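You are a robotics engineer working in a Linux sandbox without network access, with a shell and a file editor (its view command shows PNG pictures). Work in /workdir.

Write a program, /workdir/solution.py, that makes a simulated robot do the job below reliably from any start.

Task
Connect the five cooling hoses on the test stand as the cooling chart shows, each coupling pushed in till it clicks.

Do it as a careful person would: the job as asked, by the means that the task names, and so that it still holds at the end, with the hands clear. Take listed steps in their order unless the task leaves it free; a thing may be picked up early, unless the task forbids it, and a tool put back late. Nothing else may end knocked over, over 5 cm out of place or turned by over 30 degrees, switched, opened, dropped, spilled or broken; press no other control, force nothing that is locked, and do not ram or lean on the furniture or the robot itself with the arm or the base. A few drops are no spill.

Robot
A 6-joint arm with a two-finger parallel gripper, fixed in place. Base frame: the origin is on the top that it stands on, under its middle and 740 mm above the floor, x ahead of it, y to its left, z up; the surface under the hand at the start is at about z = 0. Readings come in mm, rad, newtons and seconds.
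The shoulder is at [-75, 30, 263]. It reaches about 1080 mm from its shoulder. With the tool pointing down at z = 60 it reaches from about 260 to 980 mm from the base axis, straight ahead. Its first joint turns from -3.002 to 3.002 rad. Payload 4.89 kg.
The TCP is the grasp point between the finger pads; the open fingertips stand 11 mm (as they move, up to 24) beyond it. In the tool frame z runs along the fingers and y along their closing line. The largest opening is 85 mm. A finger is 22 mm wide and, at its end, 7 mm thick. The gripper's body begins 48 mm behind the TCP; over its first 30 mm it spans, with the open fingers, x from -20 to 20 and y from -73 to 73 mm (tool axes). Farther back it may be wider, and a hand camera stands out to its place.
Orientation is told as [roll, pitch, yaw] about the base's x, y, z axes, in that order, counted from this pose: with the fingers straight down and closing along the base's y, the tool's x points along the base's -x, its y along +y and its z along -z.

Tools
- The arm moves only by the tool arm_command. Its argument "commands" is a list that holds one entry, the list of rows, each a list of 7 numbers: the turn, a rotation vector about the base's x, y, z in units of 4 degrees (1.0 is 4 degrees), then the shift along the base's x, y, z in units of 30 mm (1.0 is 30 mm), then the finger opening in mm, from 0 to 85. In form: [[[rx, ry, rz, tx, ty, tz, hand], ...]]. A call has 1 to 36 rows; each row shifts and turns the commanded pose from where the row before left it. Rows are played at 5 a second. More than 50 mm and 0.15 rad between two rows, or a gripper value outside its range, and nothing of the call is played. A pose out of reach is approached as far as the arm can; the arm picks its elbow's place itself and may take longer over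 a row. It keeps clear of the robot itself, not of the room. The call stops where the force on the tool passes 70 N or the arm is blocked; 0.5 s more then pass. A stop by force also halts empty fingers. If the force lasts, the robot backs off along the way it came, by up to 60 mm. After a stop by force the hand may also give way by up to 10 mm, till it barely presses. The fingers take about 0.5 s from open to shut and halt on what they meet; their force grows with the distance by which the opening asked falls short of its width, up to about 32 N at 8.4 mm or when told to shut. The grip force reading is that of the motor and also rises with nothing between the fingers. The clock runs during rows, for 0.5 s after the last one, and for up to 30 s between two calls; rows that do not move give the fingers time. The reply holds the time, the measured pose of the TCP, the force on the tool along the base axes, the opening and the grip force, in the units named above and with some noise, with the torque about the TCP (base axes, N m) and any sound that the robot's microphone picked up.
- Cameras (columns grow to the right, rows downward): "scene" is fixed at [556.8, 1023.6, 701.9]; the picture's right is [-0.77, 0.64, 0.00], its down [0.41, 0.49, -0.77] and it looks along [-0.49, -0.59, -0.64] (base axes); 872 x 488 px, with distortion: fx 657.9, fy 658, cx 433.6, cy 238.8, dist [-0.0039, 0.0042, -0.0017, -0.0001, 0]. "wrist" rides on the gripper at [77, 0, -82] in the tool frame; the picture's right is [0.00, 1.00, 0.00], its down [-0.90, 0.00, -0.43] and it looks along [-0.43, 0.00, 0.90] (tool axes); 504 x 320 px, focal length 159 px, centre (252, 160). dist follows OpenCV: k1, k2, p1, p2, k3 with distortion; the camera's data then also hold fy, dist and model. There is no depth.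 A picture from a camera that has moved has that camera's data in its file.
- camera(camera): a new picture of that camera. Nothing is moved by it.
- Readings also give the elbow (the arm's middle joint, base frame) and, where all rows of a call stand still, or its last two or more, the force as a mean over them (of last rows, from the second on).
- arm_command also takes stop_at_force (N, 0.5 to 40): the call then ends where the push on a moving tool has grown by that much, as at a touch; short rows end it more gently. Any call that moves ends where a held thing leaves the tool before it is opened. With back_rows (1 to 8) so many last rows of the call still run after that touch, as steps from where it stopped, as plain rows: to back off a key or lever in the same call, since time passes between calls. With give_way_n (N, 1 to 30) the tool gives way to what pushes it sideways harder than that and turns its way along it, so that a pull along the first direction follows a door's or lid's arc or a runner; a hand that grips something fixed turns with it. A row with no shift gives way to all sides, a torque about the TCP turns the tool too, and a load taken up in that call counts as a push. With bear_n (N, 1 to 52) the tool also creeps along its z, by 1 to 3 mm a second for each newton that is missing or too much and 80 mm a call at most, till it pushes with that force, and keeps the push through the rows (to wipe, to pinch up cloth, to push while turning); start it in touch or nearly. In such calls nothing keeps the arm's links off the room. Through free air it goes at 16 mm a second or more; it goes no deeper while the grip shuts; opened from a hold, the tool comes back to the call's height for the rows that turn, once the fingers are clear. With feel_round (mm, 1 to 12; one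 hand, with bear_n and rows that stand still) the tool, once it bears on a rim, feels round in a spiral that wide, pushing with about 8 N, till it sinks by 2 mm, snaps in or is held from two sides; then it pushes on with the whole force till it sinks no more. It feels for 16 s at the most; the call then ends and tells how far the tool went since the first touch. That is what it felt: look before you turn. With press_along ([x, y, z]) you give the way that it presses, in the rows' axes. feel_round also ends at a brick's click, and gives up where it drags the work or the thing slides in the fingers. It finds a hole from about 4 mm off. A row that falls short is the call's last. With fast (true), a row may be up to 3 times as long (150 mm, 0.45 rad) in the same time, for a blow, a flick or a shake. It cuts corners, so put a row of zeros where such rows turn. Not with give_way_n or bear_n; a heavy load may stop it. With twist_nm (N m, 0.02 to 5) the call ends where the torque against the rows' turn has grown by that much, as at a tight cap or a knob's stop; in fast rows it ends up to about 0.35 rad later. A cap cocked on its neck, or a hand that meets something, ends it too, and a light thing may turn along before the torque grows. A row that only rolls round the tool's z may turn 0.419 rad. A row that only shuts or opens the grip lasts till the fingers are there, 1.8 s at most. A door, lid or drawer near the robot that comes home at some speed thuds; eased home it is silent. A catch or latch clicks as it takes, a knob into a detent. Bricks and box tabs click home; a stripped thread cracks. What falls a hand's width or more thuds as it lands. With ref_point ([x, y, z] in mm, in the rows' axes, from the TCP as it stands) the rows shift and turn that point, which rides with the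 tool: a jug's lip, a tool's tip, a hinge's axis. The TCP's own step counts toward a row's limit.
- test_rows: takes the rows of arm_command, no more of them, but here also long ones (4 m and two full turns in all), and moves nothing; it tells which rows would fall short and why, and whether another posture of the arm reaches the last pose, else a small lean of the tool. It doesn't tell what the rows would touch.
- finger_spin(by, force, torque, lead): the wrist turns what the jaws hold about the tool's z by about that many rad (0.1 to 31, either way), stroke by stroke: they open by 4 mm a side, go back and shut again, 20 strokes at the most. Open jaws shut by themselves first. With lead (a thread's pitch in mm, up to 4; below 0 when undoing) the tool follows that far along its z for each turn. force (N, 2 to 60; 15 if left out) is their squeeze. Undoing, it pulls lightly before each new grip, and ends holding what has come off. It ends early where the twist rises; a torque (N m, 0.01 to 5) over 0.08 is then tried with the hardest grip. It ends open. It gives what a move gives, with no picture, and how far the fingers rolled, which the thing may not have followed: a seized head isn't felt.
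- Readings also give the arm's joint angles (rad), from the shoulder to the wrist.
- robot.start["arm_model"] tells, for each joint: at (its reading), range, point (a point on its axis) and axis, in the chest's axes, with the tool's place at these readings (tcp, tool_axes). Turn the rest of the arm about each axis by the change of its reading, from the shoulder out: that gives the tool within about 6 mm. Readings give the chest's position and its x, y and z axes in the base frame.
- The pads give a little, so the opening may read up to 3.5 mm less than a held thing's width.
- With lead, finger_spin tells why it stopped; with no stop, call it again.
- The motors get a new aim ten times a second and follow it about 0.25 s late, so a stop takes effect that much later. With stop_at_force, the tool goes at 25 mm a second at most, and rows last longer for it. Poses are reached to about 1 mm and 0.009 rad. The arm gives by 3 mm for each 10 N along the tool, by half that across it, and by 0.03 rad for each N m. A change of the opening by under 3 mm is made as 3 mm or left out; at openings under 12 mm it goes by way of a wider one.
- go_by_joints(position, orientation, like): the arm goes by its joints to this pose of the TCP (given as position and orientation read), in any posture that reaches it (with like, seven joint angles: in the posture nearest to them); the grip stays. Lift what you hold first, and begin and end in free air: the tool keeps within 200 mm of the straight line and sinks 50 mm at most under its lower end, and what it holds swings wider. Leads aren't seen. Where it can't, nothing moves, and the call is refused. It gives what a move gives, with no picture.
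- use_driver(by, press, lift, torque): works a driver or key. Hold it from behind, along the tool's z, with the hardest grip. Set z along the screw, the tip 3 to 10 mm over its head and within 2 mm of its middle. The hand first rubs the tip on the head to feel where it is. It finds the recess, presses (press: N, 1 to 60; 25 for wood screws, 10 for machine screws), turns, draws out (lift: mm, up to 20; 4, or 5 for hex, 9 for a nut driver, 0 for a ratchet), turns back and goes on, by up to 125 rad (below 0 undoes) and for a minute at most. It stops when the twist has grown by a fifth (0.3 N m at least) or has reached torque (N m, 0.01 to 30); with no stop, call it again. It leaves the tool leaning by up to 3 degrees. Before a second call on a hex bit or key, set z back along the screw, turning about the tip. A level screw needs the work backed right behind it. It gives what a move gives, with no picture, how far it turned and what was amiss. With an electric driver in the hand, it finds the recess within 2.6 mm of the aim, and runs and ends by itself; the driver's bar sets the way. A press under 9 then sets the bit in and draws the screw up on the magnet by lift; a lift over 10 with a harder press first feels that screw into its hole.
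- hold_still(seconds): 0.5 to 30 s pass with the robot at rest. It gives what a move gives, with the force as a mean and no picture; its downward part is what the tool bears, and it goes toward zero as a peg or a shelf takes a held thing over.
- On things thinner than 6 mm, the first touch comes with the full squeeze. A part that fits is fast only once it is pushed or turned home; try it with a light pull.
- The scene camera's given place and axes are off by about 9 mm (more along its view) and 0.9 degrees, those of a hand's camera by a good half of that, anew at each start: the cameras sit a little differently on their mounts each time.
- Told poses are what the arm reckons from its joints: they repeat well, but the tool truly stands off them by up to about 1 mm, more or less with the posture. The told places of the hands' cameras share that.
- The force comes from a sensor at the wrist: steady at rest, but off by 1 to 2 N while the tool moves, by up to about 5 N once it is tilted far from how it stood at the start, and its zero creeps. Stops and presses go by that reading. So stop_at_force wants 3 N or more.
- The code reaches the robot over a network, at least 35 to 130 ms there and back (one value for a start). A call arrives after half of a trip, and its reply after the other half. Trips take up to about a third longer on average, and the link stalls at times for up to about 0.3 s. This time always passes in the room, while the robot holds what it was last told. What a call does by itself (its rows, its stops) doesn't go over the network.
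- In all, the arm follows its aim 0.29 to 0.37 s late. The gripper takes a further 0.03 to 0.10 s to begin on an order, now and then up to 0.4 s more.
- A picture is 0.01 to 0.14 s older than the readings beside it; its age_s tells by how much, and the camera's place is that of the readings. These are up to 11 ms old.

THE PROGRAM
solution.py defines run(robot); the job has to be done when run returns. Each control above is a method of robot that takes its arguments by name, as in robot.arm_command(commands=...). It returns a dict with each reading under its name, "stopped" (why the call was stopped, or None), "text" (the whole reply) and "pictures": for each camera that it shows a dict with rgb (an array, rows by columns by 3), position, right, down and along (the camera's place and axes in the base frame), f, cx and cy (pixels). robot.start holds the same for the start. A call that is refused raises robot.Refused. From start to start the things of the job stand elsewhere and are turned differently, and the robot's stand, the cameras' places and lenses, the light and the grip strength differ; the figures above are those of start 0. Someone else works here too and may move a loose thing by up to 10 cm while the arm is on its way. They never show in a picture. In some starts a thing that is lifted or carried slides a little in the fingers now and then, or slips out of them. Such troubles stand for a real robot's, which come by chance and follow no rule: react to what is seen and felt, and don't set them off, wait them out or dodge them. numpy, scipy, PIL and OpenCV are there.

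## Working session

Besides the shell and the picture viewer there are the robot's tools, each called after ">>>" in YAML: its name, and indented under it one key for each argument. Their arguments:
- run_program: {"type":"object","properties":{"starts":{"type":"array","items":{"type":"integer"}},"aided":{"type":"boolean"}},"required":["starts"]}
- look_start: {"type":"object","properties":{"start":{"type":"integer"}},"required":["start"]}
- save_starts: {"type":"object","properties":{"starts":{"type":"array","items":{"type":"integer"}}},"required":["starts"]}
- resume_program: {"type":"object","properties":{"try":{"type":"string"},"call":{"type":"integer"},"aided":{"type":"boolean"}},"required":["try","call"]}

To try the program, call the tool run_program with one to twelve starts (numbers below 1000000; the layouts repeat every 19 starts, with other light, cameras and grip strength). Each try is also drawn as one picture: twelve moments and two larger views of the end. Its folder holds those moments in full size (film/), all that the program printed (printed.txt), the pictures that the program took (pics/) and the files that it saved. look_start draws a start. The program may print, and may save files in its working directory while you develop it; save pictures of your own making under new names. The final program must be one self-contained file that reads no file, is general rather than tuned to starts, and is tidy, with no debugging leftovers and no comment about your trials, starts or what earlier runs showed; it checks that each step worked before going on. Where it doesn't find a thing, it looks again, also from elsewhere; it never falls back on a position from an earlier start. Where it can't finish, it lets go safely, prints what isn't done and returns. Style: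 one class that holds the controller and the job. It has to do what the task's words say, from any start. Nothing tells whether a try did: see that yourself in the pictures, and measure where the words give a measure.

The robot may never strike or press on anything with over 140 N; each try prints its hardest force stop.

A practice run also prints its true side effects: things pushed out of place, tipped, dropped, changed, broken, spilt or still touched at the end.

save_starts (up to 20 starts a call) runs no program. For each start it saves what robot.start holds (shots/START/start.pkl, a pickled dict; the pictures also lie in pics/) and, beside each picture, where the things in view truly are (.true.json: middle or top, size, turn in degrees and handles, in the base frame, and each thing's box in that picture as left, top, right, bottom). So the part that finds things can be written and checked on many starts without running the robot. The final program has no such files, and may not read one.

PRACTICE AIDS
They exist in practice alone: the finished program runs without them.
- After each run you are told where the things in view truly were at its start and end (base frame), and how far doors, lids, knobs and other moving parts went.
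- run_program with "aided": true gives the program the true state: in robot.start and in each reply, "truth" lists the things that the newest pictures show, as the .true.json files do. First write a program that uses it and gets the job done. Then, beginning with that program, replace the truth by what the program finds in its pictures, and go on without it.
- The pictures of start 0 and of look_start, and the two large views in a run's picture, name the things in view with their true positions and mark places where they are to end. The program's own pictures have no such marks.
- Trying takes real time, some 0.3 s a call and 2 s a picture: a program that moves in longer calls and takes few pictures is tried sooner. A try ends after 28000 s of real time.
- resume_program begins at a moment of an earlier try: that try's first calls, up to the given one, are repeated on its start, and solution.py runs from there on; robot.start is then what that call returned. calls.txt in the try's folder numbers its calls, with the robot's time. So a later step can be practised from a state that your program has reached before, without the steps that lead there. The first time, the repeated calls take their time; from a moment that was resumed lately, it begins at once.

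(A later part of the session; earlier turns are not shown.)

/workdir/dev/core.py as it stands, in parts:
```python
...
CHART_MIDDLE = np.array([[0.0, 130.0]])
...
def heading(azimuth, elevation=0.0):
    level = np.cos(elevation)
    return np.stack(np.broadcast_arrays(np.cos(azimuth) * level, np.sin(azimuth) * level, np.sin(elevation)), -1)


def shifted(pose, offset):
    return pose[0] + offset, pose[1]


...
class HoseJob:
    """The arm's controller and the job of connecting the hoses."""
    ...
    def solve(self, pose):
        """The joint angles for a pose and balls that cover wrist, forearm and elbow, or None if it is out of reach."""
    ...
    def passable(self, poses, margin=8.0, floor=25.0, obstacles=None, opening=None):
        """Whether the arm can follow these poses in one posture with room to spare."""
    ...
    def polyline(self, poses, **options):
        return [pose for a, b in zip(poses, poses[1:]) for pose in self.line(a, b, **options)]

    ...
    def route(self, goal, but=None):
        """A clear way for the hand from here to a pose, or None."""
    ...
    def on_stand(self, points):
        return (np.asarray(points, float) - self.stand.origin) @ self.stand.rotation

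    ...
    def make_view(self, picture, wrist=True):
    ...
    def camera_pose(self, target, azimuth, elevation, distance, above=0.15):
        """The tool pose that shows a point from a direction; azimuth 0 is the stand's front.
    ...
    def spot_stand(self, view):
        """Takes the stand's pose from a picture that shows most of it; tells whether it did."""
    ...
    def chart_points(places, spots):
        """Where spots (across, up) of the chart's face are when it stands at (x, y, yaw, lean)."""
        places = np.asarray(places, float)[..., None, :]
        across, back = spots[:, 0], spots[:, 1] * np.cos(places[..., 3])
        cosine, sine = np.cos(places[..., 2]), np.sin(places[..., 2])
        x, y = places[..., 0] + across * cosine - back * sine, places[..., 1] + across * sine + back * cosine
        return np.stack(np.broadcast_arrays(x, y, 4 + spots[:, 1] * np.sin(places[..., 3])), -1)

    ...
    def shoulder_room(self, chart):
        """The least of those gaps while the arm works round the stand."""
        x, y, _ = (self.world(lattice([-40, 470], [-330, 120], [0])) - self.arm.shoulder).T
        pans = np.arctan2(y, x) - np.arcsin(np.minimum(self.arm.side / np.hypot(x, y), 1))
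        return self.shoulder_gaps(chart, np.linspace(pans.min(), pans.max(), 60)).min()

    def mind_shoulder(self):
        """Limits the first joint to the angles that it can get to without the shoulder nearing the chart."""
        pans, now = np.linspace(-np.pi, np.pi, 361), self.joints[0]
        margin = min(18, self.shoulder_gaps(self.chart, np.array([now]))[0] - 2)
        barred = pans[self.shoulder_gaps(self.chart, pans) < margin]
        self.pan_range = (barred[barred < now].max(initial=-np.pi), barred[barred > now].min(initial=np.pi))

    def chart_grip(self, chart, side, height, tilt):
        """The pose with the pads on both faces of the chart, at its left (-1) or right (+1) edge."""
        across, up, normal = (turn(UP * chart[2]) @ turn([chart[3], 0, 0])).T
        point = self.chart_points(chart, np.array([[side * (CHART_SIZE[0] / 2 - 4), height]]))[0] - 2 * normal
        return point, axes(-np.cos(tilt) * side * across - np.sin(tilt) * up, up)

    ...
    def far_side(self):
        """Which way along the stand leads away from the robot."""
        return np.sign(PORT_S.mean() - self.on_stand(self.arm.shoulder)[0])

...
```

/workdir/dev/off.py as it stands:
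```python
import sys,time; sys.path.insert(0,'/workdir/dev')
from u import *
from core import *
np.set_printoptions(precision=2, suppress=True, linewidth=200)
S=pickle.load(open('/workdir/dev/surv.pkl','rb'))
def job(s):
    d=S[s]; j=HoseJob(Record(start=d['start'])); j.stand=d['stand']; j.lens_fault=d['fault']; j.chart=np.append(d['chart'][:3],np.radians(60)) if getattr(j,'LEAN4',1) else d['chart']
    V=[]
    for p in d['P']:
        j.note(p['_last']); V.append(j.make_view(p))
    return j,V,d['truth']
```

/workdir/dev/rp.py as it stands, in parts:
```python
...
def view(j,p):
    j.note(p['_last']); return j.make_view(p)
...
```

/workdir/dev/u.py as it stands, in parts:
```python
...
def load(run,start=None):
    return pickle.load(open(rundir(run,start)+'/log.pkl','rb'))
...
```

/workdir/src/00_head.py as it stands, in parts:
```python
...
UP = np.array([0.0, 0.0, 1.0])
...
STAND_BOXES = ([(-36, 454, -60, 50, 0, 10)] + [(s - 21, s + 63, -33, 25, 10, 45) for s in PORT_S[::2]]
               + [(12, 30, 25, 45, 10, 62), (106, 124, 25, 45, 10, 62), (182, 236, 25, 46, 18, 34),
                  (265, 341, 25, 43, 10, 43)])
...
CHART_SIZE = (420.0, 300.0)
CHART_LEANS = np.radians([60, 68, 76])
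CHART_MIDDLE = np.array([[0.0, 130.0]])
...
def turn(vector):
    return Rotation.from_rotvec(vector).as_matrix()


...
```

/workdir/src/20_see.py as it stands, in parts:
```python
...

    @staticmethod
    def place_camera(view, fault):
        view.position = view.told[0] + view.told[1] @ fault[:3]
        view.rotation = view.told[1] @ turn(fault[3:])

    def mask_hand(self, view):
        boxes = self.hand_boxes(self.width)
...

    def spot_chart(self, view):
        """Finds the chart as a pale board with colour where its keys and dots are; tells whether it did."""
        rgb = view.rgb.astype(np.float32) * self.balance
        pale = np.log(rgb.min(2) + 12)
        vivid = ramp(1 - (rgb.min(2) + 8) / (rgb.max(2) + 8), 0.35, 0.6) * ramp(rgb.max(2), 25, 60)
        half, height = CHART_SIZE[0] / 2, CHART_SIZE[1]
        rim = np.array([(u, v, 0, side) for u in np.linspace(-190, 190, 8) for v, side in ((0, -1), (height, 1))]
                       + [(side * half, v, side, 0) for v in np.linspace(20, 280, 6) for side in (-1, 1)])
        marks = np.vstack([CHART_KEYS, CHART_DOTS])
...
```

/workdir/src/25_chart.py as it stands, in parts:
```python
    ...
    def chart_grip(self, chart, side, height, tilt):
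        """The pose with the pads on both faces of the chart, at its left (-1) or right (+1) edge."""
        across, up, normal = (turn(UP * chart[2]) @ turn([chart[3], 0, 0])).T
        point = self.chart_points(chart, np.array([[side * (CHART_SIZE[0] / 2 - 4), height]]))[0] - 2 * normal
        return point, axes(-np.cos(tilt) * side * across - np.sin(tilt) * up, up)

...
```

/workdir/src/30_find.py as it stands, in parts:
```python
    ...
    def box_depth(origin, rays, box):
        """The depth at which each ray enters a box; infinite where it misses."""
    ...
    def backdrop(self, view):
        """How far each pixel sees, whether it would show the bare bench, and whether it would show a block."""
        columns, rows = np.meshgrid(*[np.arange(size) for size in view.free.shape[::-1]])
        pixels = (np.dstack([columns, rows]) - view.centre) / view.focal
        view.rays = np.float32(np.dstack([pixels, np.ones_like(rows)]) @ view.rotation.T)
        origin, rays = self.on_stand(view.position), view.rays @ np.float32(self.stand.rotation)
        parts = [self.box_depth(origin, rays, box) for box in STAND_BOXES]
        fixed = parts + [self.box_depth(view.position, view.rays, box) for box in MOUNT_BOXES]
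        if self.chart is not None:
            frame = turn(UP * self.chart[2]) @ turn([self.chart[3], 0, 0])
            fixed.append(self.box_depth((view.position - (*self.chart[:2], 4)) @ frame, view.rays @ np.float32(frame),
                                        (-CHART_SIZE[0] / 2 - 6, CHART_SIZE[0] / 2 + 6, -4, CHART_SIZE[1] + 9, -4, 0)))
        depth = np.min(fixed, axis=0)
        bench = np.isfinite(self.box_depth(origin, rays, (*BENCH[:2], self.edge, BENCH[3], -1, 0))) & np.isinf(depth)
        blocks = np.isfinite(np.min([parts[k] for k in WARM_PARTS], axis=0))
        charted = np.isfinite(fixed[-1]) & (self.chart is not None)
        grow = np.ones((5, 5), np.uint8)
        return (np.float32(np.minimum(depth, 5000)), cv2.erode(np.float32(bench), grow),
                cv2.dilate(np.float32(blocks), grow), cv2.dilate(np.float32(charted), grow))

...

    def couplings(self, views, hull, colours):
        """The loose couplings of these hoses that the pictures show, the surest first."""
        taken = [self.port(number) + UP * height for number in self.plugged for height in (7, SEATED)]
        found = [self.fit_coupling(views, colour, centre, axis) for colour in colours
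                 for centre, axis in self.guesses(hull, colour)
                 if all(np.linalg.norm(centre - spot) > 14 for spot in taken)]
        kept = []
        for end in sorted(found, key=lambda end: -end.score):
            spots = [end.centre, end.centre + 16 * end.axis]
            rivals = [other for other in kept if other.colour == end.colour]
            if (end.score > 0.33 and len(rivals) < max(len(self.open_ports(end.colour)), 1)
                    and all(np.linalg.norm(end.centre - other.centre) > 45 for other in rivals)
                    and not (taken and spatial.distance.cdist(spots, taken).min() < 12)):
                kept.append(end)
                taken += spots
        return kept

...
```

```bash
cd /workdir && python3 - <<'E'
p='src/30_find.py'; s=open(p).read()
s=s.replace('''    def couplings(self, views, hull, colours):''','''    def buried(self, end):
        """Whether a supposed coupling would lie inside the stand or the chart."""
        spots = end.centre + np.outer([-4, 6, 16], end.axis)
        solids = [(self.on_stand(spots), box) for box in STAND_BOXES]
        if self.chart is not None:
            solids.append(((spots - (*self.chart[:2], 4)) @ self.chart_axes(self.chart), CHART_BOX))
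        return any(np.linalg.norm(points - np.clip(points, box[::2], box[1::2]), axis=1).min() < 3
                   for points, box in solids)

    def couplings(self, views, hull, colours):''')
s=s.replace("if (end.score > 0.33 and len(rivals)","if (end.score > 0.33 and not self.buried(end) and len(rivals)")
s=s.replace('''            frame = turn(UP * self.chart[2]) @ turn([self.chart[3], 0, 0])
            fixed.append(self.box_depth((view.position - (*self.chart[:2], 4)) @ frame, view.rays @ np.float32(frame),
                                        (-CHART_SIZE[0] / 2 - 6, CHART_SIZE[0] / 2 + 6, -4, CHART_SIZE[1] + 9, -4, 0)))
''','''            frame = self.chart_axes(self.chart)
            eye = (view.position - (*self.chart[:2], 4)) @ frame
            fixed.append(self.box_depth(eye, view.rays @ np.float32(frame), CHART_BOX))
''')
open(p,'w').write(s)
p='src/20_see.py'; s=open(p).read()
s=s.replace('''    def spot_chart(self, view):''','''    @staticmethod
    def chart_axes(place):
        """The directions across the chart, up its face and out of it."""
        return turn(UP * place[2]) @ turn([place[3], 0, 0])

    def spot_chart(self, view):''')
open(p,'w').write(s)
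p='src/25_chart.py'; s=open(p).read()
s=s.replace("(turn(UP * chart[2]) @ turn([chart[3], 0, 0])).T","self.chart_axes(chart).T")
open(p,'w').write(s)
p='src/00_head.py'; s=open(p).read()
s=s.replace('''CHART_LEANS =''','''CHART_BOX = (-216, 216, -4, 309, -4, 0)
CHART_LEANS =''')
open(p,'w').write(s)
E
./build.sh; rm dev/cache_{0,6}.pkl; python3 dev/p2.py 0 6
```

```text
0 stand [281.66 565.81   0.  ] 225.02911962653 chart [ 61.87 183.99   0.  ] -7.148591731740587 base [599.36 200.62   0.  ]
   green [454.13  71.62   7.11] [ 1.    0.09 -0.01] ({'ik': 11}, -99)
   blue [358.06 154.     8.98] [ 0.95  0.32 -0.08] ({'ik': 18, 'links': 5}, 25.0)
   green [134.66 161.5    7.04] [-0.85  0.52 -0.04] ({'room': 12}, np.float64(-5.3))
   white [121.77 170.41  35.85] [-0.23  0.02 -0.97] ({'room': 88, 'ik': 3}, np.float64(-0.3))
   blue [29.   75.94  8.36] [-1.   -0.02 -0.08] ({'room': 19, 'links': 1}, np.float64(4.4))
6 stand [281.88 566.45   0.  ] 225.05776915212448 chart [ 83.99 216.82   0.  ] 1.5676055121729384 base [600.06 200.62   0.  ]
   green [481.41  52.57   7.41] [ 0.99 -0.14 -0.02] ({'ik': 14}, -99)
   green [143.29  70.49   7.85] [-1.    0.   -0.06] ({'room': 12, 'ok': 4, 'links': 1}, np.float64(3.2))
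   blue [351.03 166.95   9.13] [ 0.94  0.33 -0.1 ] ({'ik': 23, 'links': 2}, 25.0)
   blue [23.81 80.79  9.13] [-0.98 -0.14 -0.1 ] ({'room': 19, 'ok': 3, 'links': 3}, np.float64(15.2))
```

>>> run_program:
  starts: [5,9,13,0]
  aided: true

```text
start 5: the program ran to its end; ended at 646 s after 479 calls; force stops 0; side effects: none; picture: runs/010_start5/film.png
truly, at the start (base frame, mm): blue hose middle [439.0, -116.0, 4.0]; blue coupling middle [257.0, -115.0, 7.0], turned -174.0 degrees; blue coupling middle [622.0, -116.0, 7.0], turned -175.0 degrees; yellow hose middle [433.0, -364.0, 4.0]; yellow coupling middle [275.0, -364.0, 7.0], turned -148.0 degrees; yellow coupling middle [590.0, -364.0, 7.0], turned -147.0 degrees; green hose middle [396.0, -74.0, 4.0]; green coupling middle [213.0, -72.0, 7.0], turned -173.0 degrees; green coupling middle [578.0, -77.0, 7.0], turned -170.0 degrees; white hose middle [410.0, -331.0, 4.0]; white coupling middle [263.0, -331.0, 7.0], turned -46.0 degrees; white coupling middle [558.0, -331.0, 7.0], turned -52.0 degrees; red hose middle [368.0, -278.0, 4.0]; red coupling middle [186.0, -283.0, 7.0], turned -171.0 degrees; red coupling middle [551.0, -274.0, 7.0], turned -175.0 degrees; cooling chart middle [494.0, 107.0, 133.0], turned 19.0 degrees
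truly, at the end (base frame, mm): blue hose middle [316.0, -193.0, 148.0]; blue coupling middle [243.0, -201.0, 55.0], turned 91.0 degrees; blue coupling middle [389.0, -200.0, 55.0], turned -84.0 degrees; yellow hose middle [248.0, -198.0, 138.0]; yellow coupling middle [201.0, -201.0, 55.0], turned 140.0 degrees; yellow coupling middle [295.0, -201.0, 55.0], turned -74.0 degrees; green hose middle [410.0, -189.0, 147.0]; green coupling middle [337.0, -200.0, 55.0], turned 93.0 degrees; green coupling middle [483.0, -201.0, 55.0], turned -82.0 degrees; white hose middle [548.0, -194.0, 134.0]; white coupling middle [525.0, -201.0, 55.0], turned 132.0 degrees; white coupling middle [577.0, -200.0, 55.0], turned -81.0 degrees; red hose middle [528.0, -194.0, 143.0]; red coupling middle [431.0, -200.0, 55.0], turned 73.0 degrees; red coupling middle [619.0, -200.0, 55.0], turned -85.0 degrees
All five hoses are connected.

start 9: the program ran to its end; ended at 637 s after 501 calls; force stops 0; side effects: none; picture: runs/010_start9/film.png
truly, at the start (base frame, mm): blue hose middle [385.0, -125.0, 4.0]; blue coupling middle [203.0, -130.0, 7.0], turned -172.0 degrees; blue coupling middle [568.0, -119.0, 7.0], turned -173.0 degrees; yellow hose middle [350.0, -370.0, 4.0]; yellow coupling middle [193.0, -368.0, 7.0], turned -171.0 degrees; yellow coupling middle [507.0, -379.0, 7.0], turned 175.0 degrees; green hose middle [449.0, -95.0, 4.0]; green coupling middle [267.0, -96.0, 7.0], turned -172.0 degrees; green coupling middle [632.0, -94.0, 7.0], turned -168.0 degrees; white hose middle [431.0, -356.0, 4.0]; white coupling middle [284.0, -346.0, 7.0], turned 174.0 degrees; white coupling middle [578.0, -368.0, 7.0], turned 176.0 degrees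; red hose middle [409.0, -290.0, 4.0]; red coupling middle [227.0, -294.0, 7.0], turned -171.0 degrees; red coupling middle [592.0, -286.0, 7.0], turned -175.0 degrees
truly, at the end (base frame, mm): blue hose middle [317.0, -194.0, 148.0]; blue coupling middle [243.0, -201.0, 55.0], turned 93.0 degrees; blue coupling middle [389.0, -201.0, 55.0], turned -86.0 degrees; yellow hose middle [254.0, -196.0, 138.0]; yellow coupling middle [201.0, -201.0, 55.0], turned 83.0 degrees; yellow coupling middle [295.0, -201.0, 55.0], turned -130.0 degrees; green hose middle [411.0, -189.0, 147.0]; green coupling middle [337.0, -201.0, 55.0], turned 66.0 degrees; green coupling middle [483.0, -201.0, 55.0], turned -82.0 degrees; white hose middle [560.0, -198.0, 134.0]; white coupling middle [525.0, -201.0, 55.0], turned 83.0 degrees; white coupling middle [577.0, -201.0, 55.0], turned -146.0 degrees; red hose middle [529.0, -192.0, 142.0]; red coupling middle [431.0, -201.0, 55.0], turned 75.0 degrees; red coupling middle [619.0, -200.0, 55.0], turned -71.0 degrees; cooling chart middle [534.0, 79.0, 133.0], turned -11.0 degrees
All five hoses are connected.

start 13: the program ran to its end; ended at 736 s after 571 calls; force stops 0; side effects: none; picture: runs/010_start13/film.png
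truly, at the start (base frame, mm): blue hose middle [427.0, -125.0, 4.0]; blue coupling middle [245.0, -130.0, 7.0], turned -172.0 degrees; blue coupling middle [610.0, -120.0, 7.0], turned -173.0 degrees; yellow hose middle [392.0, -379.0, 4.0]; yellow coupling middle [234.0, -387.0, 7.0], turned -145.0 degrees; yellow coupling middle [549.0, -371.0, 7.0], turned -144.0 degrees; green hose middle [427.0, -86.0, 4.0]; green coupling middle [244.0, -90.0, 7.0], turned -171.0 degrees; green coupling middle [609.0, -82.0, 7.0], turned -168.0 degrees; white hose middle [455.0, -335.0, 4.0]; white coupling middle [308.0, -334.0, 7.0], turned -91.0 degrees; white coupling middle [603.0, -337.0, 7.0], turned -88.0 degrees; red hose middle [454.0, -281.0, 4.0]; red coupling middle [272.0, -288.0, 7.0], turned -170.0 degrees; red coupling middle [637.0, -273.0, 7.0], turned -174.0 degrees; cooling chart middle [374.0, 96.0, 133.0], turned 13.0 degrees
truly, at the end (base frame, mm): blue hose middle [317.0, -192.0, 148.0]; blue coupling middle [243.0, -200.0, 55.0], turned 86.0 degrees; blue coupling middle [389.0, -201.0, 55.0], turned -91.0 degrees; yellow hose middle [248.0, -197.0, 138.0]; yellow coupling middle [201.0, -201.0, 55.0], turned 138.0 degrees; yellow coupling middle [295.0, -201.0, 55.0], turned -82.0 degrees; green hose middle [411.0, -188.0, 147.0]; green coupling middle [337.0, -201.0, 55.0], turned 65.0 degrees; green coupling middle [483.0, -201.0, 55.0], turned -81.0 degrees; white hose middle [560.0, -198.0, 135.0]; white coupling middle [525.0, -201.0, 55.0], turned 81.0 degrees; white coupling middle [577.0, -201.0, 55.0], turned -135.0 degrees; red hose middle [530.0, -193.0, 142.0]; red coupling middle [431.0, -201.0, 55.0], turned 74.0 degrees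; red coupling middle [619.0, -200.0, 55.0], turned -130.0 degrees; cooling chart middle [499.0, 52.0, 133.0], turned 27.0 degrees
Setback: a move ended early (stopped in row 8: the arm was blocked (upper arm on something outside); the commanded pose is now the measured one)
Setback: a move ended early (stopped in row 9: the arm was blocked (upper arm on something outside); the commanded pose is now the measured one)
All five hoses are connected.

start 0: the program ran to its end; ended at 2740 s after 1948 calls; force stops 0; side effects: none; picture: runs/010_start0/film.png
truly, at the start (base frame, mm): blue hose middle [222.0, 350.0, 4.0]; blue coupling middle [323.0, 500.0, 7.0], turned 33.0 degrees; blue coupling middle [132.0, 191.0, 7.0], turned 55.0 degrees; yellow hose middle [137.0, 539.0, 4.0]; yellow coupling middle [246.0, 654.0, 7.0], turned 65.0 degrees; yellow coupling middle [30.0, 424.0, 7.0], turned 63.0 degrees; green hose middle [145.0, 294.0, 6.0]; green coupling middle [313.0, 359.0, 7.0], turned 106.0 degrees; green coupling middle [3.0, 184.0, 7.0], turned -43.0 degrees; white hose middle [-28.0, 470.0, 4.0]; white coupling middle [91.0, 556.0, 7.0], turned 119.0 degrees; white coupling middle [-148.0, 383.0, 7.0], turned 122.0 degrees; red hose middle [48.0, 465.0, 4.0]; red coupling middle [169.0, 602.0, 7.0], turned 56.0 degrees; red coupling middle [-72.0, 328.0, 7.0], turned 51.0 degrees
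truly, at the end (base frame, mm): blue hose middle [281.0, 428.0, 4.0]; blue coupling middle [382.0, 579.0, 7.0], turned 56.0 degrees; blue coupling middle [183.0, 274.0, 7.0], turned 63.0 degrees; yellow hose middle [254.0, 529.0, 138.0]; yellow coupling middle [282.0, 566.0, 55.0], turned -9.0 degrees; yellow coupling middle [215.0, 499.0, 55.0], turned 155.0 degrees; green hose middle [136.0, 414.0, 148.0]; green coupling middle [186.0, 469.0, 55.0], turned -149.0 degrees; green coupling middle [82.0, 366.0, 55.0], turned -153.0 degrees; white hose middle [38.0, 319.0, 135.0]; white coupling middle [52.0, 337.0, 55.0], turned -24.0 degrees; white coupling middle [15.0, 299.0, 55.0], turned 154.0 degrees; red hose middle [54.0, 330.0, 142.0]; red coupling middle [119.0, 403.0, 55.0], turned -60.0 degrees; red coupling middle [-14.0, 270.0, 55.0], turned 161.0 degrees
Setback: the green coupling did not click into LOWER OUT
Setback: no clear way to carry the blue hose
Setback: the hand cannot get at WATER FLOW
Setback: no clear way to carry the blue hose
Setback: no clear way to carry the blue hose
Setback: the hand cannot get at WATER FLOW
Setback: no clear way to carry the yellow hose
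Setback: no clear way to carry the blue hose
Setback: the blue coupling is not where it was seen
Setback: the hand cannot get at METER OUT
Setback: the white coupling did not click into INVERTER OUT
Setback: the white coupling did not click into INVERTER OUT
Setback: the white coupling did not click into INVERTER OUT
Setback: no clear way to carry the yellow hose
Setback: no clear way to push the red coupling
Setback: no clear way to carry the yellow hose
Setback: the hand cannot get at METER OUT
Setback: the yellow coupling did not click into LOWER IN
Setback: no clear way to carry the yellow hose
Not connected: UPPER IN, WATER FLOW
```

```bash
cd /workdir; cut -c1-260 runs/010_start5/dbg.txt; echo; cut -c1-260 runs/010_start13/dbg.txt | head -40; tail -8 runs/010_start13/dbg.txt | cut -c1-200
```

```text
[4|8] room [527.18  16.13   0.33   1.1 ] 19.79 
[28|36] bearings [ 200.83 -201.39    0.  ] 45.51 [525.8   16.16   0.33   1.04] {'blue': [1, 4], 'yellow': [0, 2], 'green': [3, 6], 'white': [7, 8], 'red': [5, 9]} 
[49|55] ends g0.68@363,123,7 g0.68@25,128,7 b0.68@407,83,7 w0.66@343,-130,8 y0.64@375,-164,9 b0.64@69,85,7 r0.64@336,-73,7 w0.63@75,-130,8 r0.62@-1,-81,7 y0.62@87,-163,9 -11.08 ('green', ([364., 123.,   7.]), 'grasp') 
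[58|74] close green 0.78 0.8 tilt 90 ('err', ([-1. ,  0.9, -0.2]), 90)
[61|80] taken 0.91 32 86.0 4.5 14.5 0.0 
[67|92] hang [ 140. -109.    0.] 87.0 0 [([127., -96., 107.]), ([ 281., -110.,  354.])]
[70|100] hover 14.5 ('err', ([ 1.2, -0.7,  0.5]), 1)
[78|110] in 3.53 3.8/6 6.7/5 7.6/9 8.3/13 9.0/18 13.0/10 [ 0.5  0.4 10.2] heard: snap 14.5 
[90|121] ends g0.67@134,-72,23 1.55 ('green', ([134., -73.,  24.]), 'grasp') 
[99|132] close green 0.7 0.74 tilt 49 ('err', ([0.3, 1.3, 0.8]), 51)
[102|138] taken 1.76 32 80.0 8.0 13.9 0.0 
[108|146] hover 13.9 ('err', ([0.2, 0.4, 0.5]), 3)
[116|157] in 4.94 5.2/8 7.6/7 8.5/11 9.1/15 10.1/20 13.7/14 [ 0.4  0.5 13.6] heard: snap 13.9 
[140|181] ends r0.70@336,-74,8 b0.68@407,83,7 r0.67@-1,-82,8 w0.67@343,-130,8 w0.64@74,-130,8 y0.64@376,-163,8 b0.64@69,85,7 y0.61@87,-163,8 -10.5 ('blue', ([408.,  84.,   7.]), 'grasp') 
[149|201] close blue 0.71 0.76 tilt 86 ('err', ([-0.5,  1.1, -0.2]), 90)
[152|206] taken 0.42 32 80.0 3.2 14.5 0.0 
[158|220] hang [  30. -109.    0.] 87.0 0 [([  58., -100.,   97.]), ([ 170., -110.,  355.])]
[161|228] hover 14.5 ('err', ([ 0.2, -0.6,  0.5]), 5)
[169|238] in 3.84 4.2/6 6.5/6 6.9/11 7.9/16 8.8/20 12.3/11 [ 0.2 -1.6 11. ] heard: snap 14.5 
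[181|249] ends b0.61@21,-59,32 0.76 ('blue', ([ 21., -59.,  32.]), 'grasp') 
[190|258] close blue 0.57 0.65 tilt 30 ('err', ([0.7, 1.6, 1.6]), 30)
[193|264] taken 0.73 32 80.0 8.0 13.9 0.0 
[199|272] hover 13.9 ('err', ([ 0.2, -0.6,  2.5]), 1)
[208|282] in 3.61 4.5/4 5.5/7 7.9/4 8.8/9 9.5/13 10.5/18 14.3/10 [ 0.8 -1.4 10.2] heard: snap 13.9 
[223|296] ends r0.71@336,-74,8 r0.68@-1,-82,8 w0.67@343,-131,8 y0.64@375,-163,8 w0.62@75,-131,9 y0.62@87,-163,9 2.67 ('yellow', ([ 376., -164.,    8.]), 'grasp') 
[232|323] close yellow 0.65 0.67 tilt 89 ('err', ([-1.4,  0.6, -0.5]), 90)
[235|329] taken 4.72 32 86.0 2.2 14.5 0.0 
[241|340] hang [  -8. -133.    0.] 42.45 0 [([ -12., -124.,   62.]), ([ 132., -135.,  260.])]
[244|348] hover 13.9 ('err', ([ 1.2, -1.6,  0.5]), 2)
[252|358] in 5.62 4.2/6 6.7/5 7.7/8 8.5/13 9.1/17 13.6/11 [-0.7  0.3 10.6] heard: snap 13.9 
[264|370] ends y0.60@-24,-108,33 0.55 ('yellow', ([ -24., -109.,   33.]), 'grasp') 
[273|379] close yellow 0.61 0.63 tilt 22 ('err', ([0.3, 0.6, 1.4]), 24)
[276|384] taken 0.56 32 80.0 8.0 14.5 0.0 
[282|391] hover 13.9 ('err', ([ 0.2, -0.6,  0.5]), 1)
[290|401] in 5.21 5.1/3 7.0/5 7.6/10 8.2/13 9.2/20 13.4/12 [ 1.  -0.6 12.1] heard: snap 13.9 
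[305|416] ends r0.71@336,-74,8 r0.67@-1,-82,8 w0.67@343,-131,8 w0.62@74,-130,8 4.34 ('white', ([ 343., -131.,    9.]), 'grasp') 
[314|444] close white 0.73 0.7 tilt 88 ('err', ([-0.2,  0.3, -0.5]), 90)
[317|450] taken 0.3 32 80.0 3.2 14.5 0.0 
[322|459] hang [ 274. -127.    0.] 25.0 0 [([ 276., -117.,   45.]), ([ 414., -128.,  222.])]
[325|466] hover 14.5 ('err', ([ 0.2, -0.7, -0.5]), 2)
[333|476] in 3.31 3.8/6 6.2/3 7.0/8 7.8/13 8.7/16 13.0/12 [-0.4  1.2 11.8] heard: snap 14.5 
[345|488] ends w0.66@244,-98,34 4.86 ('white', ([245., -98.,  34.]), 'grasp') 
[354|496] close white 0.69 0.71 tilt 24 ('err', ([0.1, 0.6, 0.2]), 28)
[357|501] taken 0.84 32 80.0 8.0 14.5 0.0 
[363|508] hover 13.9 ('err', ([ 0.2, -0.7, -0.5]), 3)
[372|518] in 1.64 2.6/5 4.2/6 6.4/3 7.2/8 8.1/13 8.9/17 13.2/11 [-0.5  1.3 11.3] heard: snap 13.9 
[387|532] ends r0.71@336,-74,8 r0.67@-1,-82,8 4.79 ('red', ([ -1., -83.,   9.]), 'grasp') 
[406|554] close red 0.72 0.74 tilt 88 ('err', ([ 1. ,  0.7, -0.3]), 90)
[409|560] taken 4.75 22 86.0 3.2 14.5 0.0 
[415|571] hang [ 364. -121.    0.] 87.0 0 [([ 224., -124.,  354.]), ([ 371., -106.,  100.])]
[418|579] hover 13.9 ('err', ([-0.8, -1.6,  0.5]), 4)
[422|585] rim 0.51 ['0.4/8', '0.4/17'] 
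[431|595] in 4.21 4.6/7 6.8/6 7.6/12 8.3/17 9.1/21 13.4/12 [-0.7 -1.5 12.4] heard: snap 13.9 
[440|604] ends r0.70@421,-60,33 0.68 ('red', ([422., -61.,  34.]), 'grasp') 
[449|612] close red 0.71 0.77 tilt 22 ('err', ([-0.4, -0.2,  1.6]), 23)
[452|618] taken 0.63 32 80.0 8.0 14.5 0.0 
[458|625] hover 14.5 ('err', ([ 0.2, -1.7,  0.5]), 3)
[467|636] in 2.34 2.9/4 4.2/6 6.8/5 7.5/7 8.1/12 9.1/17 13.0/10 [ 1.9 -0.2 10.1] heard: snap 13.9 

[1|0] room [391.48  -0.16   0.23   1.06] -57.07 
[24] !! the upper arm leant on something, up to 8 N
[25|32] bearings [ 201.   -200.37    0.  ] 45.35 [447.07 -35.48   0.38   1.31] {'blue': [1, 4], 'yellow': [0, 2], 'green': [3, 6], 'white': [7, 8], 'red': [5, 9]} 
[39] !! the upper arm leant on something, up to 80 N
[39] !! stopped in row 8: the arm was blocked (upper arm on something outside); the commanded pose is now the measured one
[40] !! the upper arm leant on something, up to 57 N
[41|47] SETBACK a move ended early (stopped in row 8: the arm was blocked (upper arm on something outside); the commanded pose is now the measured one) 
[55] !! the upper arm leant on something, up to 77 N
[55] !! stopped in row 9: the arm was blocked (upper arm on something outside); the commanded pose is now the measured one
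[56] !! the upper arm leant on something, up to 50 N
[57|62] SETBACK a move ended early (stopped in row 9: the arm was blocked (upper arm on something outside); the commanded pose is now the measured one) 
[71] !! the upper arm leant on something, up to 61 N
[90|94] ends g0.75@396,118,7 b0.70@395,80,6 r0.67@422,-72,6 g0.65@62,76,7 r0.64@83,-86,6 y0.62@335,-170,6 w0.57@120,-133,9 w0.57@388,-136,7 y0.47@46,-185,6 -9.84 ('green', ([397., 118.,   7.]), 'grasp') 
[99|116] close green 0.77 0.78 tilt 90 ('err', ([-0.7,  0.2,  0.3]), 90)
[102|122] taken 2.16 26 86.0 3.2 14.4 0.0 
[108|133] hang [ 140. -109.    0.] 87.0 0 [([133., -98., 107.]), ([ 279., -110.,  356.])]
[111|141] hover 14.4 ('err', ([ 0. , -0.5,  2.6]), 1)
[118|151] in 5.81 8.6/6 9.6/11 10.2/14 11.0/20 15.0/12 [-1.  -1.6 11.6] heard: snap 14.4 
[130|162] ends g0.66@133,-75,27 0.83 ('green', ([134., -76.,  28.]), 'grasp') 
[139|172] close green 0.7 0.68 tilt 40 ('err', ([-0.6, -0.6,  1. ]), 42)
[142|177] taken 0.83 32 80.0 8.0 14.1 0.0 
[148|185] hover 14.1 ('err', ([-1. , -0.6,  0.6]), 2)
[156|196] in 5.59 6.0/8 8.3/6 8.6/10 9.5/14 10.6/20 14.1/12 [-0.1 -1.5 11.5] heard: snap 14.1 
[192|229] ends b0.68@395,80,7 r0.67@84,-87,9 w0.67@119,-133,9 r0.66@422,-72,6 y0.59@335,-170,6 w0.56@388,-136,6 y0.47@46,-185,7 -9.48 ('blue', ([396.,  80.,   7.]), 'grasp') 
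[198|244] close blue 0.72 0.71 tilt 89 ('err', ([-0.5, -0.6, -0.2]), 90)
[201|250] taken 2.51 32 86.0 2.2 14.1 0.0 
[207|263] hang [  54. -121.    0.] 87.0 0 [([  74., -109.,   99.]), ([ 194., -121.,  355.])]
[210|272] hover 14.4 ('err', ([0. , 0.5, 1.6]), 2)
[218|282] in 6.22 6.2/3 7.6/5 8.4/10 9.4/14 10.3/20 14.1/12 [ 1.  -1.  11.5] heard: snap 14.1 
[230|293] ends b0.67@42,-88,27 1.14 ('blue', ([ 42., -88.,  28.]), 'grasp') 
[239|302] close blue 0.68 0.66 tilt 39 ('err', ([-0.8, -0.6,  1.4]), 41)
[242|308] taken 1.13 32 80.0 8.0 14.4 0.0 
[248|316] hover 14.4 ('err', ([0. , 0.4, 0.6]), 3)
[256|327] in 4.68 5.0/7 7.1/7 7.9/10 8.7/15 9.8/22 13.7/13 [ 0.3 -2.2 12.7] heard: snap 14.1 
[292|361] ends r0.69@84,-88,9 r0.67@422,-72,6 w0.65@119,-133,9 y0.61@335,-170,6 w0.56@388,-136,6 y0.49@46,-185,7 0.92 ('yellow', ([ 335., -171.,    6.]), 'grasp') 
[301|381] close yellow 0.69 0.68 tilt 89 ('err', ([-0.9, -0.1,  0.2]), 90)
[304|387] taken 0.92 32 86.0 3.2 14.4 0.0 
[310|398] hang [  -8. -133.    0.] 42.98 0 [([ -13., -123.,   66.]), ([ 132., -134.,  262.])]
[313|406] hover 14.4 ('err', ([ 0. , -0.6,  0.6]), 1)
[321|416] in 4.99 5.2/7 7.5/6 8.2/10 9.2/15 9.7/19 13.9/14 [ 0.  -0.3 13.9] heard: snap 14.4 
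[511|665] hang [ 426. -127.    0.] 25.0 0 [([ 285., -127.,  223.]), ([ 430., -115.,   42.])]
[514|672] hover 14.4 ('err', ([-1. ,  0.5,  0.6]), 2)
[523|683] in 1.5 2.6/4 4.2/6 6.6/4 7.4/9 8.3/14 8.8/17 13.0/10 [ 0.1 -1.7 10.3] heard: snap 14.4 
[532|692] ends w0.69@452,-100,33 4.68 ('white', ([ 452., -101.,   33.]), 'grasp') 
[541|700] close white 0.69 0.73 tilt 23 ('err', ([ 0.2, -0.2,  1. ]), 26)
[544|706] taken 0.65 32 80.0 8.0 14.1 0.0 
[550|713] hover 14.1 ('err', ([-1. ,  0.5,  0.6]), 4)
[559|725] in 4.19 4.4/8 6.6/7 6.6/11 7.4/16 8.8/22 9.2/24 13.7/16 [ 1.2 -2.7 15.5] heard: snap 14.1 
```

View /workdir/runs/010_start13/film.png

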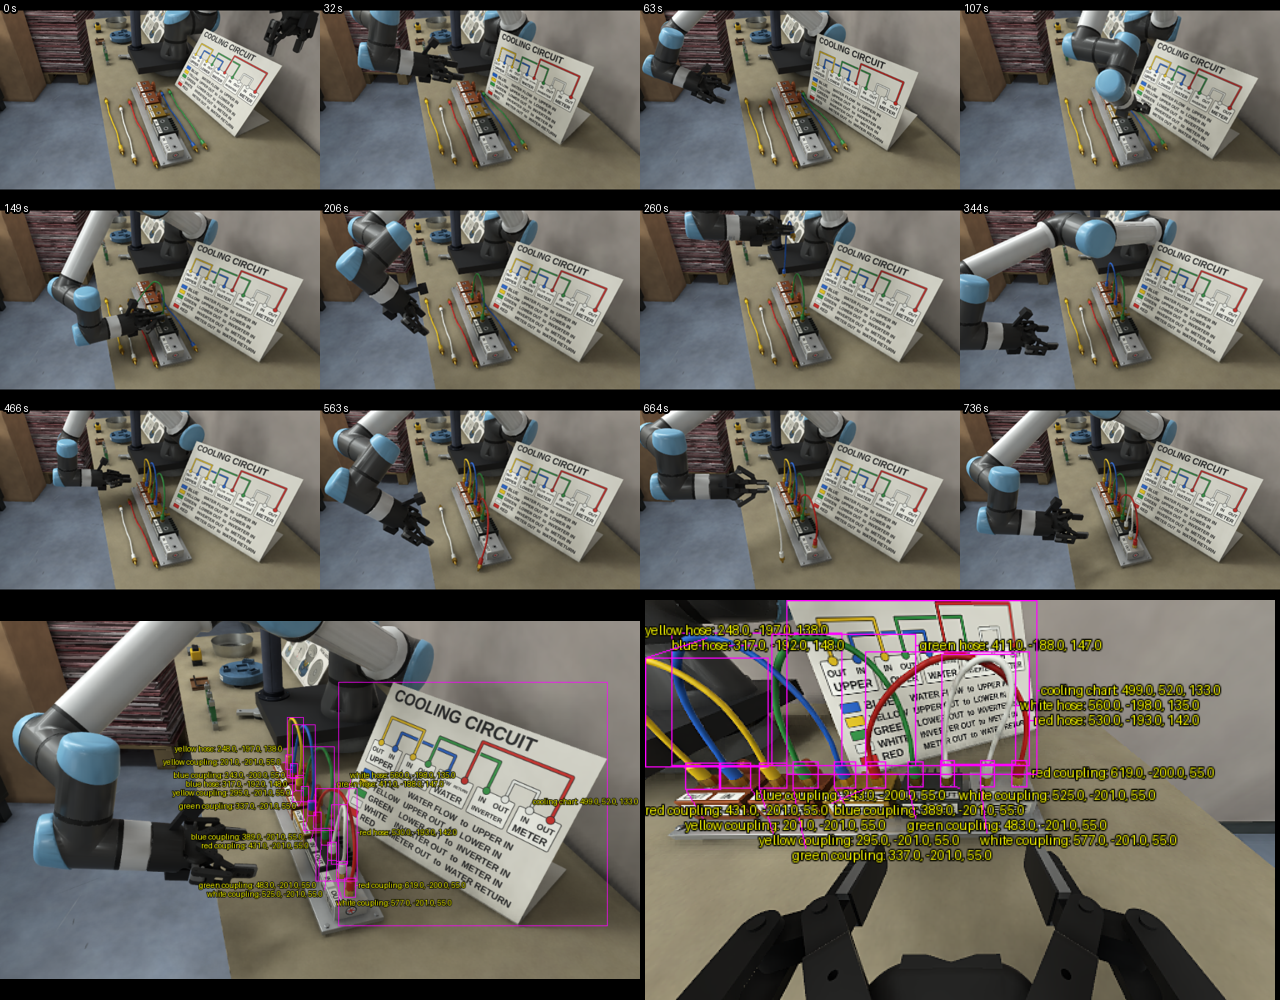

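```bash
cd /workdir && ls -la --time-style=full-iso runs/010_start*/dbg.txt; cat > dev/q1.py <<'E'
from off import *
import sys
HoseJob.dbg=lambda self,*a,**k: print(*a)
class Fake:
    Refused=RuntimeError
    def __init__(s,start): s.start=start
    def test_rows(s,**k): return {'text':'every row is in reach'}
def fresh(s):
    st=S[s]['start'] if s in S else load(10,s)[0]
    j=HoseJob(Fake(st)); sc=j.make_view(st['pictures']['scene'],False); j.spot_stand(sc); j.spot_chart(sc); return j
if __name__=='__main__':
  for s in (13,17):
    j=fresh(s); j.mind_shoulder()
    print(s,j.position,j.joints,j.chart,np.degrees(j.pan_range),j.shoulder_room(j.chart))
    mid=j.chart_points(j.chart,CHART_MIDDLE)[0]
    for el in (55,65,75,85):
        print(el,[ (az,d) for az in range(-180,180,30) for d in (330,400) if j.route(j.camera_pose(mid,np.radians(az),np.radians(el),d)) is not None])
    skew, away = j.chart[2] - j.stand.yaw, j.far_side() * j.stand.rotation[:2, 0]
    targets = [j.chart + (*(distance * away), -share * skew, 0) for distance in range(25, 150, 12) for share in (0, 0.5, 1)]
    targets=[p for p in targets if j.shoulder_room(p)>14]
    j.opening=40.;side=j.far_side()
    for target in targets[:4]:
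        print(target-j.chart)
        for grip in [(height, tilt) for height in (80, 60, 110) for tilt in (0.5, 0.35, 0.2)]:
            first, last = [j.chart_grip(place, side, *grip) for place in (j.chart, target)]
            ready, clear = [shifted(pose, 72 * side * heading(place[2])) for pose, place in ((first, j.chart), (last, target))]
            way = j.polyline([ready, first, last, clear])
            print('   ',grip,j.passable(way, 0.0, 12.0, j.mount), j.route(ready) is not None, [ (lambda so: so and round(np.degrees(so[0][0]),1))(j.solve(p)) for p in (ready,first,last,clear)])
E
python3 dev/q1.py
```

```text
-rw-r--r-- 1 agent agent 14170 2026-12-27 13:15:05.771978321 +0000 runs/010_start0/dbg.txt
-rw-r--r-- 1 agent agent  5357 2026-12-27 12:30:16.974539649 +0000 runs/010_start13/dbg.txt
-rw-r--r-- 1 agent agent  4532 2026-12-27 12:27:25.667081985 +0000 runs/010_start5/dbg.txt
-rw-r--r-- 1 agent agent  4781 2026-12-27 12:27:40.693793610 +0000 runs/010_start9/dbg.txt
13 [621.8 125.1 352.1] [-0.02  0.18  1.61  1.79  1.57 -0.02] [391.48   0.34   0.24   1.06] [ -9. 180.] -56.92128852318699
55 [(90, 330), (90, 400)]
65 [(90, 330), (90, 400)]
75 [(-120, 330), (-120, 400), (90, 330), (90, 400), (120, 330), (120, 400)]
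85 [(-120, 330), (-120, 400), (90, 330), (90, 400), (120, 330), (120, 400)]
[73.    0.64 -0.23  0.  ]
    (80, 0.5) False False [np.float64(5.4), np.float64(4.6), np.float64(-2.2), None]
    (80, 0.35) False True [np.float64(4.5), np.float64(3.6), np.float64(-3.3), None]
    (80, 0.2) False False [np.float64(3.4), np.float64(2.5), None, None]
    (60, 0.5) False False [np.float64(4.8), np.float64(3.9), np.float64(-2.9), None]
    (60, 0.35) False True [np.float64(3.8), np.float64(2.9), np.float64(-4.0), None]
    (60, 0.2) False False [None, np.float64(1.7), None, None]
    (110, 0.5) False False [np.float64(6.5), np.float64(5.8), np.float64(-1.2), None]
    (110, 0.35) False False [np.float64(5.5), np.float64(4.7), np.float64(-2.3), None]
    (110, 0.2) False False [np.float64(4.4), np.float64(3.6), None, None]
[85.    0.74 -0.23  0.  ]
    (80, 0.5) False False [np.float64(5.4), np.float64(4.6), np.float64(-2.2), None]
    (80, 0.35) False True [np.float64(4.5), np.float64(3.6), None, None]
    (80, 0.2) False False [np.float64(3.4), np.float64(2.5), None, None]
    (60, 0.5) False False [np.float64(4.8), np.float64(3.9), np.float64(-2.9), None]
    (60, 0.35) False True [np.float64(3.8), np.float64(2.9), None, None]
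    (60, 0.2) False False [None, np.float64(1.7), None, None]
    (110, 0.5) False False [np.float64(6.5), np.float64(5.8), np.float64(-1.2), None]
    (110, 0.35) False False [np.float64(5.5), np.float64(4.7), None, None]
    (110, 0.2) False False [np.float64(4.4), np.float64(3.6), None, None]
[97.    0.85 -0.11  0.  ]
    (80, 0.5) False False [np.float64(5.4), np.float64(4.6), np.float64(1.0), None]
    (80, 0.35) False True [np.float64(4.5), np.float64(3.6), None, None]
    (80, 0.2) False False [np.float64(3.4), np.float64(2.5), None, None]
    (60, 0.5) False False [np.float64(4.8), np.float64(3.9), np.float64(0.4), None]
    (60, 0.35) False True [np.float64(3.8), np.float64(2.9), None, None]
    (60, 0.2) False False [None, np.float64(1.7), None, None]
    (110, 0.5) False False [np.float64(6.5), np.float64(5.8), np.float64(2.0), None]
    (110, 0.35) False False [np.float64(5.5), np.float64(4.7), None, None]
    (110, 0.2) False False [np.float64(4.4), np.float64(3.6), None, None]
[97.    0.85 -0.23  0.  ]
    (80, 0.5) False False [np.float64(5.4), np.float64(4.6), np.float64(-2.2), None]
    (80, 0.35) False True [np.float64(4.5), np.float64(3.6), None, None]
    (80, 0.2) False False [np.float64(3.4), np.float64(2.5), None, None]
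    (60, 0.5) False False [np.float64(4.8), np.float64(3.9), np.float64(-2.8), None]
    (60, 0.35) False True [np.float64(3.8), np.float64(2.9), None, None]
    (60, 0.2) False False [None, np.float64(1.7), None, None]
    (110, 0.5) False False [np.float64(6.5), np.float64(5.8), np.float64(-1.2), None]
    (110, 0.35) False False [np.float64(5.5), np.float64(4.7), None, None]
    (110, 0.2) False False [np.float64(4.4), np.float64(3.6), None, None]
17 [621.3 125.  352.8] [-0.02  0.18  1.61  1.79  1.57 -0.02] [439.72  17.96  -0.     1.07] [-40. 180.] 11.732606551478298
55 [(30, 330), (30, 400), (60, 330), (60, 400), (90, 330), (90, 400)]
65 [(30, 330), (30, 400), (60, 330), (60, 400), (90, 330), (90, 400)]
75 [(-120, 330), (-120, 400), (30, 330), (30, 400), (60, 330), (60, 400), (90, 330), (90, 400), (120, 330), (120, 400)]
85 [(-120, 330), (-120, 400), (0, 330), (0, 400), (30, 330), (30, 400), (60, 330), (60, 400), (90, 330), (90, 400), (120, 330), (120, 400)]
[25.   -0.22  0.    0.  ]
    (80, 0.5) False False [None, np.float64(-1.5), np.float64(-1.5), None]
    (80, 0.35) False False [None, np.float64(-2.6), np.float64(-2.6), None]
    (80, 0.2) False False [None, np.float64(-3.8), None, None]
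    (60, 0.5) False False [None, np.float64(-2.2), np.float64(-2.2), None]
    (60, 0.35) False False [None, np.float64(-3.3), np.float64(-3.2), None]
    (60, 0.2) False False [None, np.float64(-4.5), None, None]
    (110, 0.5) False False [None, np.float64(-0.5), np.float64(-0.5), None]
    (110, 0.35) False False [None, np.float64(-1.6), np.float64(-1.6), None]
    (110, 0.2) False False [None, np.float64(-2.8), None, None]
[25.   -0.22 -0.    0.  ]
    (80, 0.5) False False [None, np.float64(-1.5), np.float64(-1.6), None]
    (80, 0.35) False False [None, np.float64(-2.6), np.float64(-2.7), None]
    (80, 0.2) False False [None, np.float64(-3.8), None, None]
    (60, 0.5) False False [None, np.float64(-2.2), np.float64(-2.3), None]
    (60, 0.35) False False [None, np.float64(-3.3), np.float64(-3.3), None]
    (60, 0.2) False False [None, np.float64(-4.5), None, None]
    (110, 0.5) False False [None, np.float64(-0.5), np.float64(-0.6), None]
    (110, 0.35) False False [None, np.float64(-1.6), np.float64(-1.7), None]
    (110, 0.2) False False [None, np.float64(-2.8), None, None]
[25.   -0.22 -0.01  0.  ]
    (80, 0.5) False False [None, np.float64(-1.5), np.float64(-1.7), None]
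    (80, 0.35) False False [None, np.float64(-2.6), np.float64(-2.7), None]
    (80, 0.2) False False [None, np.float64(-3.8), None, None]
    (60, 0.5) False False [None, np.float64(-2.2), np.float64(-2.3), None]
    (60, 0.35) False False [None, np.float64(-3.3), np.float64(-3.4), None]
    (60, 0.2) False False [None, np.float64(-4.5), None, None]
    (110, 0.5) False False [None, np.float64(-0.5), np.float64(-0.6), None]
    (110, 0.35) False False [None, np.float64(-1.6), np.float64(-1.7), None]
    (110, 0.2) False False [None, np.float64(-2.8), None, None]
[37.   -0.32  0.    0.  ]
    (80, 0.5) False False [None, np.float64(-1.5), np.float64(-1.5), None]
    (80, 0.35) False False [None, np.float64(-2.6), None, None]
    (80, 0.2) False False [None, np.float64(-3.8), None, None]
    (60, 0.5) False False [None, np.float64(-2.2), np.float64(-2.2), None]
    (60, 0.35) False False [None, np.float64(-3.3), None, None]
    (60, 0.2) False False [None, np.float64(-4.5), None, None]
    (110, 0.5) False False [None, np.float64(-0.5), np.float64(-0.5), None]
    (110, 0.35) False False [None, np.float64(-1.6), None, None]
    (110, 0.2) False False [None, np.float64(-2.8), None, None]
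```

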